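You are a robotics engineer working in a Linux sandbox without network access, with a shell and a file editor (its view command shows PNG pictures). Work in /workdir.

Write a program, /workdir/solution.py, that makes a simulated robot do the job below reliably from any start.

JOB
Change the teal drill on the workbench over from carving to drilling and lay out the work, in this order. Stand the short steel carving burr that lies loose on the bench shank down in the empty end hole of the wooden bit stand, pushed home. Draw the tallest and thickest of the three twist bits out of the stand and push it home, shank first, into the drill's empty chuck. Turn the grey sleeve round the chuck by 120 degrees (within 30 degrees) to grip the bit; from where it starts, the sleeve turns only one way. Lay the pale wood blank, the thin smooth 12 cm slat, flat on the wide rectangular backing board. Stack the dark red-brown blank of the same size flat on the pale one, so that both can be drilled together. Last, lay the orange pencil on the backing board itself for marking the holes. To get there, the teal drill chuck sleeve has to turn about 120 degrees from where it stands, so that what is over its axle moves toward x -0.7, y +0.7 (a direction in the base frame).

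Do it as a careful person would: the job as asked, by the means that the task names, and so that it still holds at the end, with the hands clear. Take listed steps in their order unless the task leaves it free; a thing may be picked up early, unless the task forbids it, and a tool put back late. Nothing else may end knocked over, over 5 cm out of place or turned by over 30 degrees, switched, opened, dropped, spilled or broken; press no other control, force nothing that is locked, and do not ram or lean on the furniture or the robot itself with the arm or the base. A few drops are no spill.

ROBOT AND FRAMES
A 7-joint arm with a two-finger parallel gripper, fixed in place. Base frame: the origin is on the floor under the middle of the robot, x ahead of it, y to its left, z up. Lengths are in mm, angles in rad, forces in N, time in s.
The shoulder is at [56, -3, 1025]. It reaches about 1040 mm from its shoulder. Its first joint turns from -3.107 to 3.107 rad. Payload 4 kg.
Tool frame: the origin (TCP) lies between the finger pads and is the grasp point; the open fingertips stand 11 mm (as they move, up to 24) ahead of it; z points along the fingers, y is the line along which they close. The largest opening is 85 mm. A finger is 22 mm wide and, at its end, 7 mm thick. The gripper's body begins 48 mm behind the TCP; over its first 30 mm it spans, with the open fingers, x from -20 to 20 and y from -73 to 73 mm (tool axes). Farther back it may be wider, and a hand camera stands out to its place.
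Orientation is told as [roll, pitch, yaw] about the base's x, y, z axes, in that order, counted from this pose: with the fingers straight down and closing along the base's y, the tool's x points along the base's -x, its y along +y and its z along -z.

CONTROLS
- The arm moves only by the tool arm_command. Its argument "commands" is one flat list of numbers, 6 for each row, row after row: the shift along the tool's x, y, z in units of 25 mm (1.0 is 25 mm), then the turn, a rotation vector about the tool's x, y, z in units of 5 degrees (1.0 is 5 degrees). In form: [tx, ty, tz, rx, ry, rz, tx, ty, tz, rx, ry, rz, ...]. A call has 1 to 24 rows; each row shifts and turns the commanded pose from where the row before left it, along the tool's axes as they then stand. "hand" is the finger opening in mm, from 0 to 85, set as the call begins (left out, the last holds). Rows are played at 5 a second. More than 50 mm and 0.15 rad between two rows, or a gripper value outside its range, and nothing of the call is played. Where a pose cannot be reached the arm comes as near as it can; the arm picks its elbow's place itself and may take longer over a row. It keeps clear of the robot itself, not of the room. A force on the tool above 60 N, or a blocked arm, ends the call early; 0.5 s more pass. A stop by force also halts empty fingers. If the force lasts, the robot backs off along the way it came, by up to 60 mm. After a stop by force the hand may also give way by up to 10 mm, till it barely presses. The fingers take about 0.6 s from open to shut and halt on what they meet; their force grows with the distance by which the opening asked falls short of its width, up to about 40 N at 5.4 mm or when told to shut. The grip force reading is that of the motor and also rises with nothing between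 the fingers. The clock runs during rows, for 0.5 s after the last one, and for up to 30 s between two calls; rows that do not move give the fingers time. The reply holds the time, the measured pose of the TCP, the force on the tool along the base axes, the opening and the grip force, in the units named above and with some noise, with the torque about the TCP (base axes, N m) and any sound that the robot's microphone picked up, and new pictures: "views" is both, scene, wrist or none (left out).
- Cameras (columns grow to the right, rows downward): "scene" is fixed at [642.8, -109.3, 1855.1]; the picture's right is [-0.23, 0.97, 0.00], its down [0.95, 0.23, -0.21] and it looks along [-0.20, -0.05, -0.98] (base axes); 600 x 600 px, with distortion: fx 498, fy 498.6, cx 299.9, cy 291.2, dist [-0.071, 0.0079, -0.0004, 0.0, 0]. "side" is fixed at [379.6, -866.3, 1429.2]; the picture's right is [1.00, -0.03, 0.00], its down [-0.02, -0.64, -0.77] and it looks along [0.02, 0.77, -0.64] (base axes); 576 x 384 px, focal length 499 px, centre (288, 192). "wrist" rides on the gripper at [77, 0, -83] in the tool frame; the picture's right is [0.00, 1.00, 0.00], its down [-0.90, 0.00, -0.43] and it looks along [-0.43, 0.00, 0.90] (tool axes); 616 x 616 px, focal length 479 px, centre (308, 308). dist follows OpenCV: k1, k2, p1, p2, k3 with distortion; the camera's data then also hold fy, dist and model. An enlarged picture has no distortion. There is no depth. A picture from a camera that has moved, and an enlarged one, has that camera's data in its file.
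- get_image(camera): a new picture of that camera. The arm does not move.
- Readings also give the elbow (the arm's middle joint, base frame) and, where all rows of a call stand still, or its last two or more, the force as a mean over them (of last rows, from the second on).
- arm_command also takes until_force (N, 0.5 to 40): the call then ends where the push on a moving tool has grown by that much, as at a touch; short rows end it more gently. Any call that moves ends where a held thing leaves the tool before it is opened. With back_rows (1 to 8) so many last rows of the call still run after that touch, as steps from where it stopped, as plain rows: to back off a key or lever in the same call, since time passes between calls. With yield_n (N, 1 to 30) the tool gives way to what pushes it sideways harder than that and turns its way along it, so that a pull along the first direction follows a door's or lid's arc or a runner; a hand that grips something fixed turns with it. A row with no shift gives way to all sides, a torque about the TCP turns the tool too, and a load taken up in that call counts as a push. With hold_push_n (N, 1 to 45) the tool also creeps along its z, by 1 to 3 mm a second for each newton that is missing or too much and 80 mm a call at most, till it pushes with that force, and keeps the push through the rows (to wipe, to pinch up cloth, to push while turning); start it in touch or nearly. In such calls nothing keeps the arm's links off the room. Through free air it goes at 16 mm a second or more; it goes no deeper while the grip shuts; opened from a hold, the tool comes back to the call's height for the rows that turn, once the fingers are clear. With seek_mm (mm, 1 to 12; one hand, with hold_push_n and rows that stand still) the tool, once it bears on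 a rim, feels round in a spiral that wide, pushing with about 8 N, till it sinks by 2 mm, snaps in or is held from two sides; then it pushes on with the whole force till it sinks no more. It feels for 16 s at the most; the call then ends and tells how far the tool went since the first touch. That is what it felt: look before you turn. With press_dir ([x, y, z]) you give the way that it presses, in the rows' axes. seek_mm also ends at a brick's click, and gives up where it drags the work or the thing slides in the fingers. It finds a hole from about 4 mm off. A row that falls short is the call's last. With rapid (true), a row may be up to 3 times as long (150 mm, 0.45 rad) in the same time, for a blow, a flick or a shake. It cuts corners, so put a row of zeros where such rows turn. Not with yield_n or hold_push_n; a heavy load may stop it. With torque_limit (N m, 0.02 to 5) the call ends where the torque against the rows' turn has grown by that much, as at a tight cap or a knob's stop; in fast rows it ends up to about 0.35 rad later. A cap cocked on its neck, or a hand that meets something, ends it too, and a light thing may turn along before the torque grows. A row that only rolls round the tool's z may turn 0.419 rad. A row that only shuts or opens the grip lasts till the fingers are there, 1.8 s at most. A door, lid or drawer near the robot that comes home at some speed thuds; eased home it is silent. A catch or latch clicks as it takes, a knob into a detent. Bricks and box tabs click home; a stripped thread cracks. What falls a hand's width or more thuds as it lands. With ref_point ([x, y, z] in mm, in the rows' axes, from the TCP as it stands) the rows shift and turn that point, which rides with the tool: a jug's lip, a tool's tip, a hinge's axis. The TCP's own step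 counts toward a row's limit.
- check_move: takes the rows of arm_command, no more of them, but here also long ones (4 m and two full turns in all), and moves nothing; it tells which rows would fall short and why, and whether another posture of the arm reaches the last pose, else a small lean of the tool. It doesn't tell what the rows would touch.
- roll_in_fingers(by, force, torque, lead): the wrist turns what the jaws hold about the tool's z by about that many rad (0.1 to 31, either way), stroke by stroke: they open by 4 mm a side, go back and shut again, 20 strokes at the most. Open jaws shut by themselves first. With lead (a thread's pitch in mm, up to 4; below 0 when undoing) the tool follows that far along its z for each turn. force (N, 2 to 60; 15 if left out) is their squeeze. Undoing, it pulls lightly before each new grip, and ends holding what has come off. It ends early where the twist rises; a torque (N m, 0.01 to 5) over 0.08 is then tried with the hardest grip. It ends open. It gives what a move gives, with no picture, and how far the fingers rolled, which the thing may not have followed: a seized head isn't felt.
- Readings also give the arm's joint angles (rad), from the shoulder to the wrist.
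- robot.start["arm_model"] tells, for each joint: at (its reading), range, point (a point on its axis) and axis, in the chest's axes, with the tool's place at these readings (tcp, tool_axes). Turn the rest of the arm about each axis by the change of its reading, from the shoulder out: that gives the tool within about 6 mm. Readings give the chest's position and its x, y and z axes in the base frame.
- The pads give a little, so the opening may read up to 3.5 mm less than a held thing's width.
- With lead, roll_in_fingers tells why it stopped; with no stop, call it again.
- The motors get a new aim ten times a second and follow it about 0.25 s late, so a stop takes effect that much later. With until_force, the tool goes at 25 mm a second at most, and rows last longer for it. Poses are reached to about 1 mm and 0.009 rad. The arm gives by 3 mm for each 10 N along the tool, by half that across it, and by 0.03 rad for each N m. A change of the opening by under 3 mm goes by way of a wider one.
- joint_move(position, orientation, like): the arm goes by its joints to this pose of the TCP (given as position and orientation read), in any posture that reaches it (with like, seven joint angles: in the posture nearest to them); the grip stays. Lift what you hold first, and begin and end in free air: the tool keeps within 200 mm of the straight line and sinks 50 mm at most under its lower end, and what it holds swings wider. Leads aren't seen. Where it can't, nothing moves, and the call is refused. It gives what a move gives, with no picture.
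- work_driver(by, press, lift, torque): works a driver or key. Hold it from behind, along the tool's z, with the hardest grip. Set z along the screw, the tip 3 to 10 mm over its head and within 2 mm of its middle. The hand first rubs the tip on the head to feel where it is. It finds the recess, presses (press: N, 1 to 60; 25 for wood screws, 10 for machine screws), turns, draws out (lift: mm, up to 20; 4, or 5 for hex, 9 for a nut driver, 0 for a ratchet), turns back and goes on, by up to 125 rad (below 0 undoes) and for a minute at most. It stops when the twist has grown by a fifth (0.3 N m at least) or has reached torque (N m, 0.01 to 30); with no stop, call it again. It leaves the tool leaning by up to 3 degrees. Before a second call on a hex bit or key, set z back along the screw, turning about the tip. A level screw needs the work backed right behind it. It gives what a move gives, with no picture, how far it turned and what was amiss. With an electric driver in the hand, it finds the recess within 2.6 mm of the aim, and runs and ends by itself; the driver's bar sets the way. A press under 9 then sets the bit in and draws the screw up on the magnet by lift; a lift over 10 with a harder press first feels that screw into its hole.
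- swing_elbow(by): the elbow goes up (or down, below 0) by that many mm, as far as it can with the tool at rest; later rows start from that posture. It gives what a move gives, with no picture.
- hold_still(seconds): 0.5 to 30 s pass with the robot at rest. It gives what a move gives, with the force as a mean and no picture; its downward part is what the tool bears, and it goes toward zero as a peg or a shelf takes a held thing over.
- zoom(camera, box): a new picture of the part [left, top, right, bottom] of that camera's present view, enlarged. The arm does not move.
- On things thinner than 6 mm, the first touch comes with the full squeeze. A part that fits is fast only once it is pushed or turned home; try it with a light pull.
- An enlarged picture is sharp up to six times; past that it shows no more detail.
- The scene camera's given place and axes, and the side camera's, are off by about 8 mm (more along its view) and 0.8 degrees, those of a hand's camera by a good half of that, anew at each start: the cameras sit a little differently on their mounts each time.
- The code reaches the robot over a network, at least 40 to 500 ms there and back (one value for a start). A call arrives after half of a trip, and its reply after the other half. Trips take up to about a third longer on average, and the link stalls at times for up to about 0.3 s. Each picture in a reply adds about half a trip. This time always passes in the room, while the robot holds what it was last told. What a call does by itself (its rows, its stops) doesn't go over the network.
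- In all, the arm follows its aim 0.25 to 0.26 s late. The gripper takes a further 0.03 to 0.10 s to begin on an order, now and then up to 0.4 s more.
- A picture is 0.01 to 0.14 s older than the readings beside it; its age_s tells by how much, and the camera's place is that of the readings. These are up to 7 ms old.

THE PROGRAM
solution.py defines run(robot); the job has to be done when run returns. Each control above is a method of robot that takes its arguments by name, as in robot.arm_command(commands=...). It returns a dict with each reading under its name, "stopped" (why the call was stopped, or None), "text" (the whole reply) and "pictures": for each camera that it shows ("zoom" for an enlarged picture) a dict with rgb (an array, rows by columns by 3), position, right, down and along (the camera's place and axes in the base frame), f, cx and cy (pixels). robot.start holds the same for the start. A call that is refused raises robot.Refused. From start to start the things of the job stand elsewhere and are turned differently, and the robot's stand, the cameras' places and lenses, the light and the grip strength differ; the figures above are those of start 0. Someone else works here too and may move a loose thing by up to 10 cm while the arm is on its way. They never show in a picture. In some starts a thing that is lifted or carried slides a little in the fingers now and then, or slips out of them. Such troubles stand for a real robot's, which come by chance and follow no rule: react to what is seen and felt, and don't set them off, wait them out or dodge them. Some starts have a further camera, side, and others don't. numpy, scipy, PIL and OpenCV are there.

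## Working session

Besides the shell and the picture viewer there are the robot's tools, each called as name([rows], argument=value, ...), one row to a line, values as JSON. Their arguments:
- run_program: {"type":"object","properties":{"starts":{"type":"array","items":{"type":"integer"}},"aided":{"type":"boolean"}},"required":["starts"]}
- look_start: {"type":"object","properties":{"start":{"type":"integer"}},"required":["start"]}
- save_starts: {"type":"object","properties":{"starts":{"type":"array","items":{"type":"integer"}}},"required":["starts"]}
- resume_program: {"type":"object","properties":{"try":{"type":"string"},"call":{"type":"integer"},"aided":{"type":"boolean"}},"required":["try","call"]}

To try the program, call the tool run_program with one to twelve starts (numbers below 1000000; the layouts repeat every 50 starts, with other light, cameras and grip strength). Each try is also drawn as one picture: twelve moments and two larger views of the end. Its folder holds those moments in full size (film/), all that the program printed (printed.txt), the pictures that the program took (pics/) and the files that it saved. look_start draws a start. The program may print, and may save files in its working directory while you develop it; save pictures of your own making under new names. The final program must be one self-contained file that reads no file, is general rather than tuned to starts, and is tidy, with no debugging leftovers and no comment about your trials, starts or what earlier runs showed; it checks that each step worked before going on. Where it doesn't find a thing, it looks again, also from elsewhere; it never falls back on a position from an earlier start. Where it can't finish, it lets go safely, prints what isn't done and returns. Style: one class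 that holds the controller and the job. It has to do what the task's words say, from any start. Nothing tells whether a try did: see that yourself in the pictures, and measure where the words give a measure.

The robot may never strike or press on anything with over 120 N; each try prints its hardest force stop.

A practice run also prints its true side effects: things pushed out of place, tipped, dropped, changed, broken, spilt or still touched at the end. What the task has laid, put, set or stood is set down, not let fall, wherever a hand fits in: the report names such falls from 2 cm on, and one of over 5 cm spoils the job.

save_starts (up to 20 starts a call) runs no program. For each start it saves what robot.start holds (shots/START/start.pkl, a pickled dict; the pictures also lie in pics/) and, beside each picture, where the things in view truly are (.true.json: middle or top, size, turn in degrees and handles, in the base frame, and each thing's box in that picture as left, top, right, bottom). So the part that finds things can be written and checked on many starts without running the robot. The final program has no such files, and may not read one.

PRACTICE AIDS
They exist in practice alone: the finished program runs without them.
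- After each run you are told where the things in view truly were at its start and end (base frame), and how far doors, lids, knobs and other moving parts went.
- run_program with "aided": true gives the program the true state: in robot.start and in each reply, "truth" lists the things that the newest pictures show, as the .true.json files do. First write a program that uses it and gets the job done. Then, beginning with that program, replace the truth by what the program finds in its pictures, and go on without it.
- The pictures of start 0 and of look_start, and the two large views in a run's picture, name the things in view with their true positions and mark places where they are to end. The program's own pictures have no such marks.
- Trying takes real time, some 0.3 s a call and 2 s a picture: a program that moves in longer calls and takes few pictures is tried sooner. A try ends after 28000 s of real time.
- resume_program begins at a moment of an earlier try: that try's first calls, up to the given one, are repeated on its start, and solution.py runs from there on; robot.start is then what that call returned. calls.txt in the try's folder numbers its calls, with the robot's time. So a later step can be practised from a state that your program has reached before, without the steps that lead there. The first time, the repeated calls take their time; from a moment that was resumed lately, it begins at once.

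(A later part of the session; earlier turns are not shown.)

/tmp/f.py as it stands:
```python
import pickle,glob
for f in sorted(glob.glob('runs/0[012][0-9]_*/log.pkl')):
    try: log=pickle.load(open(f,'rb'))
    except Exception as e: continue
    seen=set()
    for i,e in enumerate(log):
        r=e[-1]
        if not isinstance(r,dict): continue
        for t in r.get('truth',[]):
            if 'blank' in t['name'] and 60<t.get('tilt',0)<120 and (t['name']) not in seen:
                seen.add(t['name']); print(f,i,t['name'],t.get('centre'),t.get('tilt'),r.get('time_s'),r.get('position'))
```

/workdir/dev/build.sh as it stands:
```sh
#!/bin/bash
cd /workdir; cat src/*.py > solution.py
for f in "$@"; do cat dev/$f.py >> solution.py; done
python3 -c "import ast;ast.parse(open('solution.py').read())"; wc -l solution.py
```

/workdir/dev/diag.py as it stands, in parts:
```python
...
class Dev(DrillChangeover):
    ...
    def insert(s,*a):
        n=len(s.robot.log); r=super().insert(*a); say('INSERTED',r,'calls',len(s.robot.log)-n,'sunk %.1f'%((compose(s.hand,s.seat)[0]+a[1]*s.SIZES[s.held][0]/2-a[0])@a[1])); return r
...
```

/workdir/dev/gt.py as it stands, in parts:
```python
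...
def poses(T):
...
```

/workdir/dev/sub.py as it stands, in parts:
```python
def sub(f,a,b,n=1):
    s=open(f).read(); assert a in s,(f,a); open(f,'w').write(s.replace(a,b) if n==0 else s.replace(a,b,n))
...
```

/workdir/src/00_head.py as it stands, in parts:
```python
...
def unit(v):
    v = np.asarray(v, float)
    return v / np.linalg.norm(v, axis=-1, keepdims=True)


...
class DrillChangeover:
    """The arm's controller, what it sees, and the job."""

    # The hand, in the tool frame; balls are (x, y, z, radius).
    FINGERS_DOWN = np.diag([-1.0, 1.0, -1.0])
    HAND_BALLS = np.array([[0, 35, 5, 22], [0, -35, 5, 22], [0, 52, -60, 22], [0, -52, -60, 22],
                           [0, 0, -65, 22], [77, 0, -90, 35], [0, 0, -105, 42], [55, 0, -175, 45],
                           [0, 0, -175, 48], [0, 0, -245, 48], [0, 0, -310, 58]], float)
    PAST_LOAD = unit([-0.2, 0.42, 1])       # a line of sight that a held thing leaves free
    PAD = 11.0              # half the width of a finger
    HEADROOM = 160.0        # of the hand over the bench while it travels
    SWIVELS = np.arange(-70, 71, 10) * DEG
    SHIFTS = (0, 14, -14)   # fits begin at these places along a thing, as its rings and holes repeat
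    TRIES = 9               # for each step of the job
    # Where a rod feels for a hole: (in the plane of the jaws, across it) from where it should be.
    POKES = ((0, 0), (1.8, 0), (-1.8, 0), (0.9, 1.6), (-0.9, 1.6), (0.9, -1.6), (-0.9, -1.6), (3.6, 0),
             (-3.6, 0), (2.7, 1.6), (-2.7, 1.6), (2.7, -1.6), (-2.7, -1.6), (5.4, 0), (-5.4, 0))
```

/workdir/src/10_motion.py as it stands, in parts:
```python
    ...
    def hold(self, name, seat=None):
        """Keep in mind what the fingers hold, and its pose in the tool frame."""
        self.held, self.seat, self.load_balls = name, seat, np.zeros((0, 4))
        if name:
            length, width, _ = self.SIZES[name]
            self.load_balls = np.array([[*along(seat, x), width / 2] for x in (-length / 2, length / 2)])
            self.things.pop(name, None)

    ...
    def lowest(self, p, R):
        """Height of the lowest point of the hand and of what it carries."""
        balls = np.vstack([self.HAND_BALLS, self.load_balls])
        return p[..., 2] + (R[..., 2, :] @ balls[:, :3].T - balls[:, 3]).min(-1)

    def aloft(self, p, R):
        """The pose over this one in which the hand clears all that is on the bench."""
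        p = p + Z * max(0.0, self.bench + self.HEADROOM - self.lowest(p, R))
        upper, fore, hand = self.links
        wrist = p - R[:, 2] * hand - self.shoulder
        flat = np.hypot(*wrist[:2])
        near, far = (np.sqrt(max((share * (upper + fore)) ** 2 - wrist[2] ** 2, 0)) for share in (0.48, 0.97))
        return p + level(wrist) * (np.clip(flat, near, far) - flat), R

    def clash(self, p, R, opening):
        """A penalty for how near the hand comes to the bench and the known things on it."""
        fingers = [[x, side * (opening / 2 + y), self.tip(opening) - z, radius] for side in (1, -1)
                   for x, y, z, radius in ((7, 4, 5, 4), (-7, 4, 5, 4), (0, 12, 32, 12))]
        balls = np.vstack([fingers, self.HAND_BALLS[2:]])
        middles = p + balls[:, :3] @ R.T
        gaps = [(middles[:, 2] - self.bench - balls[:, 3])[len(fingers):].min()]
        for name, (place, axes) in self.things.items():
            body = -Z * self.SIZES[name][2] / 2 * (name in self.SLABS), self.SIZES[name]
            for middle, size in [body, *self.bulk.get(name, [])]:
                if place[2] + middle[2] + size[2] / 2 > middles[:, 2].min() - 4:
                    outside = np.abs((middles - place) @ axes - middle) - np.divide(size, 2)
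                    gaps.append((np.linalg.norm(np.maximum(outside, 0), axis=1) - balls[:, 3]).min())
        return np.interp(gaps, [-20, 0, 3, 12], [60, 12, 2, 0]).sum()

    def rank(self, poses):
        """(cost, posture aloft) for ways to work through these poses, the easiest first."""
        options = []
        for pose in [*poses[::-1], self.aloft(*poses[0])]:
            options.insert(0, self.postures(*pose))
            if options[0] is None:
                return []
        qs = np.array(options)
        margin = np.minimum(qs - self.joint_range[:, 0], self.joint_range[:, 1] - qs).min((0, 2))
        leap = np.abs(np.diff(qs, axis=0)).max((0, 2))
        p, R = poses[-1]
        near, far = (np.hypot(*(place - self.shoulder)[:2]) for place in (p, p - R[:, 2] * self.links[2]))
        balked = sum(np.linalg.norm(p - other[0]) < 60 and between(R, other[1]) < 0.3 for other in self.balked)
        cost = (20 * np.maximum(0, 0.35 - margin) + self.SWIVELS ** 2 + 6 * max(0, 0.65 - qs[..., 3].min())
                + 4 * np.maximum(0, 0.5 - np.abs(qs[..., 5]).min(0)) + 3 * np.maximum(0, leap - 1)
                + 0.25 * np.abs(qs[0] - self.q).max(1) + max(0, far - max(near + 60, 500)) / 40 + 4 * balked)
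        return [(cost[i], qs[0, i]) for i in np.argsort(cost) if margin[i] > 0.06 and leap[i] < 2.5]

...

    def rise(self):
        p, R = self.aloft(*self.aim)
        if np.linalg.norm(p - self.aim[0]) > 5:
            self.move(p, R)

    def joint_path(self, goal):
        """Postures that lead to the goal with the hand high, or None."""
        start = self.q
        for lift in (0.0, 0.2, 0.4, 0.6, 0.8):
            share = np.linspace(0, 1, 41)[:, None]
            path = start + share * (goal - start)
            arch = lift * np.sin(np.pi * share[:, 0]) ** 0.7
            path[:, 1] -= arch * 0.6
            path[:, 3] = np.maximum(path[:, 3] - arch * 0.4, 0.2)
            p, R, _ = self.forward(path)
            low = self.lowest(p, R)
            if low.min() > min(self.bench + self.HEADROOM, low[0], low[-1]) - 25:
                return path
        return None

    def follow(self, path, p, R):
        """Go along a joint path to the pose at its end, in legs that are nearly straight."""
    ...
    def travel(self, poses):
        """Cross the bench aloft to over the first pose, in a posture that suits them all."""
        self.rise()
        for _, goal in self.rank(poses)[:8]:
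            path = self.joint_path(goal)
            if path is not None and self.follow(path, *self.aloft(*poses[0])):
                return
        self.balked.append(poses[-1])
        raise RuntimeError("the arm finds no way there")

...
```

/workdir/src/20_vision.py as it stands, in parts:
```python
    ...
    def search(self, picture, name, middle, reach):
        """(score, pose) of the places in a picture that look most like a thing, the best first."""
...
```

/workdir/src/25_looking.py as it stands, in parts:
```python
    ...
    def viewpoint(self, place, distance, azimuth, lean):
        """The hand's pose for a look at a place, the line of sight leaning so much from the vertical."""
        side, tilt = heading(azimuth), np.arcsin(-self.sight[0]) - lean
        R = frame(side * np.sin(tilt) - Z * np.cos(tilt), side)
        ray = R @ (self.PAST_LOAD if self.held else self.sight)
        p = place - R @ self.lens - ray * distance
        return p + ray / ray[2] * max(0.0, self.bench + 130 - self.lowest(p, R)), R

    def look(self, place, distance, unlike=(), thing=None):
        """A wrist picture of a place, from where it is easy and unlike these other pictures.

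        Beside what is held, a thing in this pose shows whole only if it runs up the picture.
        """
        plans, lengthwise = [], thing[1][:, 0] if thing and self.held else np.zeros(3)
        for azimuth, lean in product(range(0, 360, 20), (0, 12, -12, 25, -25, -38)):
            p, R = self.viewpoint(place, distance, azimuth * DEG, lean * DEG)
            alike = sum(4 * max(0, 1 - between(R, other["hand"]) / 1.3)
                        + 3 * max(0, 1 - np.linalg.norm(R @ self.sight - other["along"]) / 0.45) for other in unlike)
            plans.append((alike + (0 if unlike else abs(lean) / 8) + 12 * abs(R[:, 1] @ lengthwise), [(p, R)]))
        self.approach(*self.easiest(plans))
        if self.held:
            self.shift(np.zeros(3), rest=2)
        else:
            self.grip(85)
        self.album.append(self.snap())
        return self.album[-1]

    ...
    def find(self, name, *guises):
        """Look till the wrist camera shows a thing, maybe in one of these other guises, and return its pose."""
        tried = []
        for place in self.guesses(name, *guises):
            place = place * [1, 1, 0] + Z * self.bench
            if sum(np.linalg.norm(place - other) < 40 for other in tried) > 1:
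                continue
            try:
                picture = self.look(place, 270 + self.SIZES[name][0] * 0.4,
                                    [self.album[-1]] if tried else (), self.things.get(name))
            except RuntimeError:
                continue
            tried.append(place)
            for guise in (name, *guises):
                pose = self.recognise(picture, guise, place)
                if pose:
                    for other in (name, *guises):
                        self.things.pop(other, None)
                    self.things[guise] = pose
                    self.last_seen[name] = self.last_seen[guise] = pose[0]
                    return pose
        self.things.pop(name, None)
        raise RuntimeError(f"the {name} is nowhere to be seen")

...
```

```bash
cd /workdir/dev; cat > slips.py <<'E'
"""Where slipped things came to rest, against where they were let go."""
import glob,pickle,re,numpy as np,sys,os
for d in sorted(glob.glob('/workdir/runs/%s'%(sys.argv[1] if len(sys.argv)>1 else '0*'))):
    f=d+'/diag.txt'
    if not os.path.exists(f): continue
    lines=open(f).read().splitlines()
    for i,l in enumerate(lines):
        m=re.match(r'SETBACK \w+ the (.*) slipped',l)
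        if not m: continue
        name=m.group(1)
        prev=[x for x in lines[max(0,i-4):i] if x.strip().startswith('#')]
        if not prev: continue
        p=np.array(eval(re.search(r'\[[^\]]*\]',prev[-1]).group(0)))
        nxt=[x for x in lines[i:] if re.match(r'FOUND %s '%name,x)]
        q=np.array([float(v) for v in re.search(r'\[([^\]]*)\]',nxt[0]).group(1).split()]) if nxt else None
        print(os.path.basename(d),name.ljust(10),'height %4.0f'%(p[2]-800),prev[-1].split()[2],p.round(),None if q is None else 'went %4.0f'%np.hypot(*(q-p)[:2]))
E
python3 slips.py
```

```text
010_start0 pale blank height  198 joint [ 615. -191.  998.] went  106
013_start30 pencil     height  221 joint [ 658. -511. 1021.] went   46
015_start13 burr       height  214 arm_c [ 147. -414. 1014.] went  207
015_start13 bit        height  241 arm_c [ 176. -534. 1041.] went   74
015_start22 burr       height  206 arm_c [ 111. -399. 1006.] went  106
015_start35 burr       height  201 arm_c [  96. -438. 1001.] went  158
015_start35 bit        height  245 arm_c [ 127. -580. 1045.] went   53
015_start5 burr       height  208 arm_c [ 157. -410. 1008.] went  140
015_start5 bit        height  242 arm_c [ 176. -534. 1042.] went   40
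015_start72 burr       height  208 arm_c [ 112. -401. 1008.] went   72
015_start9 burr       height  206 arm_c [ 111. -400. 1006.] went  172
016_start10 pale blank height  188 arm_c [ 448. -530.  988.] went   53
016_start10 dark blank height  192 arm_c [ 373. -580.  992.] went   92
016_start10 pencil     height  190 arm_c [ 469. -535.  990.] went    7
016_start11 pale blank height  191 arm_c [ 419. -569.  991.] went   21
016_start11 pale blank height   96 arm_c [ 433. -586.  896.] went    2
016_start11 pale blank height  106 arm_c [ 429. -578.  906.] went   11
016_start11 dark blank height  189 arm_c [ 379. -540.  989.] went   96
016_start11 pencil     height  189 arm_c [ 441. -541.  989.] went   30
016_start12 pale blank height  187 arm_c [ 433. -573.  987.] went    0
016_start12 dark blank height  191 arm_c [ 433. -534.  991.] went   81
016_start12 pencil     height  188 arm_c [ 353. -574.  988.] went   69
016_start15 pale blank height  186 arm_c [ 280. -535.  986.] went    1
016_start15 dark blank height  188 arm_c [ 318. -469.  988.] went   30
016_start15 pencil     height  187 arm_c [ 497. -482.  987.] went   32
016_start8 pale blank height  188 arm_c [ 511. -508.  988.] went    2
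016_start8 dark blank height  188 arm_c [ 438. -503.  988.] went  147
027_start103 pencil     height   55 arm_c [ 497. -655.  855.] went   14
028_start156 dark blank height  187 joint [ 469. -315.  987.] went   12
028_start159 pale blank height   72 arm_c [ 302. -325.  872.] went    6
029_start166 pencil     height   77 arm_c [ 559. -491.  877.] went   10
029_start166 pencil     height   55 arm_c [ 496. -591.  855.] went   14
029_start168 dark blank height  187 arm_c [ 460. -460.  987.] went    0
029_start172 pencil     height  187 joint [ 516. -530.  987.] went  182
029_start180 pale blank height   73 arm_c [ 359. -323.  873.] went    1
029_start180 dark blank height  188 arm_c [ 518. -367.  988.] went   14
030_start164 dark blank height   77 arm_c [ 644. -451.  877.] went    9
030_start181 dark blank height   85 arm_c [ 397. -483.  885.] went    2
030_start181 dark blank height  190 arm_c [ 391. -481.  990.] went   11
031_start164 dark blank height   78 arm_c [ 643. -450.  878.] went    9
031_start164 dark blank height  191 arm_c [ 621. -425.  991.] went   27
031_start164 pencil     height  282 joint [ 557. -495. 1082.] went   17
031_start238 pale blank height  190 arm_c [ 352. -373.  990.] went   26
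031_start238 pale blank height  193 joint [ 402. -507.  993.] went   65
032_start261 dark blank height  190 joint [ 442. -399.  990.] None
032_start282 dark blank height  189 joint [595. -66. 989.] went   30
032_start282 dark blank height  188 arm_c [606. -38. 988.] went    3
```

```bash
cd /workdir; cp -r src /tmp/src_before_low; cat > /tmp/p.py <<'E'
from sub import *
sub(H,'''    PAST_LOAD = unit([-0.2, 0.42, 1])       # a line of sight that a held thing leaves free
''','''    PAST_LOAD = unit([-0.25, 0.38, 1])      # a line of sight that a held thing leaves free
''')
sub(H,'''    HEADROOM = 160.0        # of the hand over the bench while it travels
''','''    HEADROOM = 160.0        # of the hand over the bench, to clear all that is on it
    LOW = (50, 80, 120)     # less of it, to carry flat things where the way is known to be free
''')
sub(M,'''    def aloft(self, p, R):
        """The pose over this one in which the hand clears all that is on the bench."""
        p = p + Z * max(0.0, self.bench + self.HEADROOM - self.lowest(p, R))
''','''    def aloft(self, p, R, headroom):
        """The pose over this one in which the hand has so much room under it."""
        p = p + Z * max(0.0, self.bench + headroom - self.lowest(p, R))
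''')
sub(M,'''    def clash(self, p, R, opening):
''','''    def gaps(self, middles, radii, below):
        """How near balls come to each known thing, but for those whose top is so far below their middles."""
        for name, (place, axes) in self.things.items():
            body = -Z * self.SIZES[name][2] / 2 * (name in self.SLABS), self.SIZES[name]
            for middle, size in [body, *self.bulk.get(name, [])]:
                if place[2] + middle[2] + size[2] / 2 > middles[..., 2].min() - below:
                    outside = np.abs((middles - place) @ axes - middle) - np.divide(size, 2)
                    yield (np.linalg.norm(np.maximum(outside, 0), axis=-1) - radii).min()

    def free(self, p, R):
        """Whether the hand and its load are well off the known things in this pose, or in these poses."""
        balls = np.vstack([self.HAND_BALLS, self.load_balls])
        middles = p[..., None, :] + balls[:, :3] @ R.swapaxes(-1, -2)
        return all(gap > 18 for gap in self.gaps(middles, balls[:, 3], np.inf))

    def clash(self, p, R, opening):
''')
sub(M,'''        gaps = [(middles[:, 2] - self.bench - balls[:, 3])[len(fingers):].min()]
        for name, (place, axes) in self.things.items():
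            body = -Z * self.SIZES[name][2] / 2 * (name in self.SLABS), self.SIZES[name]
            for middle, size in [body, *self.bulk.get(name, [])]:
                if place[2] + middle[2] + size[2] / 2 > middles[:, 2].min() - 4:
                    outside = np.abs((middles - place) @ axes - middle) - np.divide(size, 2)
                    gaps.append((np.linalg.norm(np.maximum(outside, 0), axis=1) - balls[:, 3]).min())
        return np.interp(gaps, [-20, 0, 3, 12], [60, 12, 2, 0]).sum()

    def rank(self, poses):
''','''        over = (middles[:, 2] - self.bench - balls[:, 3])[len(fingers):].min()
        return np.interp([over, *self.gaps(middles, balls[:, 3], 4)], [-20, 0, 3, 12], [60, 12, 2, 0]).sum()

    def rank(self, poses, headroom=HEADROOM):
''')
sub(M,'''[*poses[::-1], self.aloft(*poses[0])]''','''[*poses[::-1], self.aloft(*poses[0], headroom)]''')
sub(M,'''    def rise(self):
        p, R = self.aloft(*self.aim)
''','''    def rise(self, headroom=HEADROOM):
        p, R = self.aloft(*self.aim, headroom)
''')
sub(M,'''    def joint_path(self, goal):
        """Postures that lead to the goal with the hand high, or None."""
''','''    def joint_path(self, goal, headroom):
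        """Postures that lead to the goal with about so much room under the hand, or None."""
''')
sub(M,'''            if low.min() > min(self.bench + self.HEADROOM, low[0], low[-1]) - 25:
                return path
        return None
''','''            if headroom < self.HEADROOM:
                astray = np.linalg.norm((p - p[0] - share * (p[-1] - p[0]))[:, :2], axis=1).max()
                return path if astray < 80 and low.min() > self.bench + 35 and self.free(p, R) else None
            if low.min() > min(self.bench + headroom, low[0], low[-1]) - 25:
                return path
        return None
''')
sub(M,'''        """Cross the bench aloft to over the first pose, in a posture that suits them all."""
        self.rise()
        for _, goal in self.rank(poses)[:8]:
            path = self.joint_path(goal)
            if path is not None and self.follow(path, *self.aloft(*poses[0])):
                return
''','''        """Cross the bench to over the first pose, in a posture that suits them all.

        A flat thing is carried as low as the way allows, as it would bounce far from a high fall.
        """
        lows = () if self.held in (None, "burr", "bit") else self.LOW
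        for headroom, choices in [*product(lows, [1]), (self.HEADROOM, 8)]:
            self.rise(headroom)
            for _, goal in self.rank(poses, headroom)[:choices]:
                path = self.joint_path(goal, headroom)
                if path is not None and self.follow(path, *self.aloft(*poses[0], headroom)):
                    return
''')
sub(T,'''for x in (-length / 2, length / 2)])''','''for x in np.linspace(-0.5, 0.5, 5) * length])''')
sub(L,'''        return p + ray / ray[2] * max(0.0, self.bench + 130 - self.lowest(p, R)), R
''','''        return p + ray / ray[2] * max(0.0, self.bench + (60 if self.held else 130) - self.lowest(p, R)), R
''')
sub(L,'''            plans.append((alike + (0 if unlike else abs(lean) / 8) + 12 * abs(R[:, 1] @ lengthwise), [(p, R)]))
''','''            awkward = 12 * abs(R[:, 1] @ lengthwise) + 20 * (self.held is not None and not self.free(p, R))
            plans.append((alike + awkward + (0 if unlike else abs(lean) / 8), [(p, R)]))
''')
sub(L,'''                picture = self.look(place, 270 + self.SIZES[name][0] * 0.4,
''','''                picture = self.look(place, 255 if self.held and not tried else 270 + self.SIZES[name][0] * 0.4,
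''')
E
cd dev; cat sub.py; grep -ln "length / 2, length / 2" ../src/*; python3 -c "import sys;sys.path.insert(0,'.');exec(open('/tmp/p.py').read())"; cd ..; grep -n "aloft\|HEADROOM" src/*.py dev/diag.py; cat dev/diag.py
```

```text
def sub(f,a,b,n=1):
    s=open(f).read(); assert a in s,(f,a); open(f,'w').write(s.replace(a,b) if n==0 else s.replace(a,b,n))
H,T,M,V,L,D,J=['/workdir/src/'+x+'.py' for x in ('00_head','05_things','10_motion','20_vision','25_looking','30_handling','40_job')]
../src/10_motion.py
src/00_head.py:86:    HEADROOM = 160.0        # of the hand over the bench, to clear all that is on it
src/10_motion.py:96:    def aloft(self, p, R, headroom):
src/10_motion.py:129:    def rank(self, poses, headroom=HEADROOM):
src/10_motion.py:130:        """(cost, posture aloft) for ways to work through these poses, the easiest first."""
src/10_motion.py:132:        for pose in [*poses[::-1], self.aloft(*poses[0], headroom)]:
src/10_motion.py:211:    def rise(self, headroom=HEADROOM):
src/10_motion.py:212:        p, R = self.aloft(*self.aim, headroom)
src/10_motion.py:227:            if headroom < self.HEADROOM:
src/10_motion.py:270:        for headroom, choices in [*product(lows, [1]), (self.HEADROOM, 8)]:
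src/10_motion.py:274:                if path is not None and self.follow(path, *self.aloft(*poses[0], headroom)):

import pickle,time,traceback
np.set_printoptions(precision=1,suppress=True,linewidth=200)
OUT=open('diag.txt','w')
def say(*a): print(*a,file=OUT,flush=True)
class Spy:
    def __init__(s,robot): s.robot=robot; s.start=robot.start; s.Refused=robot.Refused; s.log=[('start',{},robot.start)]; s.T={}; s.upd(robot.start)
    def upd(s,r):
        for t in r.get('truth',[]): s.T[t['name']]=dict(t,i=len(s.log)-1)
    def __getattr__(s,name):
        def f(**k):
            try: r=getattr(s.robot,name)(**k)
            except s.Refused as e:
                say('REFUSED',name,e); raise
            s.log.append((name,k,dict(r,pictures={c:{a:b for a,b in p.items() if a!='rgb'} for c,p in r.get('pictures',{}).items()}))); s.upd(r)
            if 'position' in r:
                o={a:b for a,b in k.items() if a not in('commands','position','orientation','like')}
                snd=[l for l in r['text'].split('\n') if 'sound' in l.lower() or 'heard' in l.lower()]
                say(f"   #{len(s.log)-1} {r['time_s']} {name[:5]} {o or ''} {r['position']} F{r.get('mean force',r['contact_force'])} T{r['wrist_torque']} w{r['width']}/{r['gripper_force']}", (r['stopped'] or '')[:60], snd or '')
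            else: say(f"   #{len(s.log)-1} {name} {k}")
            return r
        return f
    def save(s):
        out=[]
        for n,k,r in s.log:
            r=dict(r); r['pictures']={c:{a:b for a,b in p.items() if a!='rgb'} for c,p in r.get('pictures',{}).items()}
            out.append((n,k,r))
        pickle.dump(out,open('log.pkl','wb'))
TN={'burr':'carving burr','bit':'thick drill bit','pale blank':'pale wood blank','dark blank':'dark wood blank','pencil':'orange pencil','board':'backing board','drill':'teal drill chuck sleeve','stand':'fourth stand hole'}
class Dev(DrillChangeover):
    notes=[]
    def miss(s,name,pose):
        t=s.robot.T.get(TN[name.replace(' on edge','')])
        if t is None: return 'no truth'
        c=np.array(t.get('centre',t.get('top')),float); p=pose[0]
        if name=='drill': p=along(pose,43)
        if name=='stand': p=min((along(pose,x)-Z*26 for x in (-42,42)),key=lambda q:np.linalg.norm(q-c))
        if 'blank' in name: p=p-pose[1][:,2]*9
        d=''
        if 'yaw' in t and name not in('burr','bit','stand'): d=' yaw %.1f tilt %s'%((bearing(pose[1][:,0])/DEG-t['yaw']+45)%90-45,t.get('tilt'))
        return '%s%s (#%d)'%((p-c)@pose[1],d,t['i'])
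    def fit(s,pics,name,pose,spread,pivot=0.):
        sc,q=super().fit(pics,name,pose,spread,pivot); say('  fit',name,len(pics),tuple(float('%.2g'%v) for v in spread),'%.2f'%sc,'moved',(q[0]-pose[0])@pose[1],rotvec(pose[1].T@q[1])/DEG)
        s.notes.append(('fit',len(s.robot.log)-1,name,pose,tuple(spread),sc,q,s.mount.copy(),s.bench)); return sc,q
    def search(s,pic,name,*a):
        t=time.process_time(); r=super().search(pic,name,*a); say('  search',name,'scene' if pic['hand'] is None else 'wrist',[(round(float(x),2),np.round(p[0][:2]).tolist()) for x,p in r[:4]],'%.0fs'%(time.process_time()-t)); return r
    def calibrate(s,*a):
        super().calibrate(*a); say('CAL',s.mount,'%.1f'%s.bench)
    def find(s,name,*g):
        say('find',name); p=super().find(name,*g); say('FOUND',name if name in s.things else g,p[0],s.miss(name,p)); return p
    def measure(s,name,x=0):
        r=super().measure(name,x); say('MEASURED',name,s.miss(name,s.things[name])); return r
    def watch(s,name):
        p=super().watch(name); say('WATCH',name,s.miss(name,p)); return p
    def watch_load(s):
        old=s.seat; super().watch_load(); say('LOAD',s.held,'was',s.miss(s.held,compose(s.hand,old)),'' if old is s.seat else 'NOW '+s.miss(s.held,compose(s.hand,s.seat)))
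    def stub(s,*a):
        r=super().stub(*a); say('  stub',r); return r
    def insert(s,*a):
        n=len(s.robot.log); r=super().insert(*a); say('INSERTED',r,'calls',len(s.robot.log)-n,'sunk %.1f'%((compose(s.hand,s.seat)[0]+a[1]*s.SIZES[s.held][0]/2-a[0])@a[1])); return r
    def attempt(s,step):
        def wrapped():
            say('STEP',step.__name__,s.setbacks)
            try: step()
            except Exception as e:
                say('SETBACK',step.__name__,e)
                if not isinstance(e,RuntimeError): say(traceback.format_exc())
                raise
        wrapped.__name__=step.__name__
        return super().attempt(wrapped)
def run(robot):
    if 'wrist' not in robot.start.get('pictures',{}): robot.start['pictures']={**robot.get_image(camera='wrist')['pictures'],**robot.get_image(camera='scene')['pictures']}
    spy=Spy(robot); me=Dev(spy)
    try: me.run()
    finally: spy.save(); pickle.dump(me.notes,open('notes.pkl','wb')); print('calls',len(spy.log),'cpu %.0f'%time.process_time(),'MB',__import__('resource').getrusage(0).ru_maxrss//1024)Traceback (most recent call last):
  File "<string>", line 1, in <module>
    import sys;sys.path.insert(0,'.');exec(open('/tmp/p.py').read())
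                                      ~~~~^^^^^^^^^^^^^^^^^^^^^^^^^^
  File "<string>", line 88, in <module>
  File "/workdir/dev/sub.py", line 2, in sub
    s=open(f).read(); assert a in s,(f,a); open(f,'w').write(s.replace(a,b) if n==0 else s.replace(a,b,n))
                             ^^^^^^
AssertionError: ('/workdir/src/05_things.py', 'for x in (-length / 2, length / 2)])')
```

```bash
cd /workdir; python3 - <<'E'
s=open('/tmp/p.py').read()
i=s.index("sub(T,")
open('/tmp/p2.py','w').write("from sub import *\n"+s[i:].replace("sub(T,","sub(M,"))
E
cd dev; python3 -c "import sys;sys.path.insert(0,'.');exec(open('/tmp/p2.py').read())"; cd ..; dev/build.sh diag; awk 'length>120{print FILENAME": "FNR}' src/*.py; diff -r /tmp/src_before_low src | grep '^>' | wc -l; grep -n "STEP lay_pale" -B2 runs/032_start261/diag.txt runs/032_start267/diag.txt runs/032_start276/diag.txt runs/032_start282/diag.txt | cut -c1-120; head -5 runs/032_start261/calls.txt
```

```text
1349 solution.py
49
runs/032_start261/diag.txt-421-   #265 590.4 arm_c  [-0.6, -602.7, 847.9] F[0.0, -0.5, 0.5] T[0.0, 0.0, 0.02] w54.3/0.0 
runs/032_start261/diag.txt-422-   #266 592.3 arm_c  [0.5, -603.7, 990.5] F[0.5, -0.4, 0.1] T[0.03, -0.02, 0.01] w54.3/0.
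runs/032_start261/diag.txt:423:STEP lay_pale 0
--
runs/032_start267/diag.txt-421-   #265 494.2 arm_c  [0.8, -604.2, 846.3] F[-0.4, 0.1, -1.0] T[-0.04, 0.01, 0.0] w53.7/0.
runs/032_start267/diag.txt-422-   #266 495.9 arm_c  [1.6, -604.3, 988.0] F[-0.1, -0.4, -0.1] T[0.01, -0.01, 0.03] w53.7/
runs/032_start267/diag.txt:423:STEP lay_pale 0
--
runs/032_start267/diag.txt-449-SETBACK lay_pale the pale blank is no longer where it was
runs/032_start267/diag.txt-450-   #279 521.2 arm_c  [239.0, -395.4, 987.1] F[-0.8, -0.1, 0.7] T[0.02, -0.02, -0.01] w59.
runs/032_start267/diag.txt:451:STEP lay_pale 1
--
runs/032_start276/diag.txt-423-   #267 516.1 arm_c  [50.4, -603.8, 846.4] F[-0.3, -0.9, 0.0] T[0.03, 0.0, 0.02] w54.0/0.
runs/032_start276/diag.txt-424-   #268 517.8 arm_c  [50.5, -603.2, 988.0] F[0.3, -0.2, 0.0] T[0.0, 0.0, 0.01] w54.0/0.2 
runs/032_start276/diag.txt:425:STEP lay_pale 0
--
runs/032_start282/diag.txt-418-   #261 549.9 arm_c  [394.4, -464.7, 846.4] F[0.2, 0.9, -0.1] T[-0.02, 0.01, 0.01] w54.2/
runs/032_start282/diag.txt-419-   #262 551.8 arm_c  [393.8, -465.4, 996.5] F[-0.7, 0.0, 0.0] T[0.0, 0.02, 0.01] w54.2/0.
runs/032_start282/diag.txt:420:STEP lay_pale 0
1 3.2 s joint_move
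2 4.4 s arm_command
3 6.1 s arm_command
4 6.5 s get_image
5 15.6 s joint_move
```

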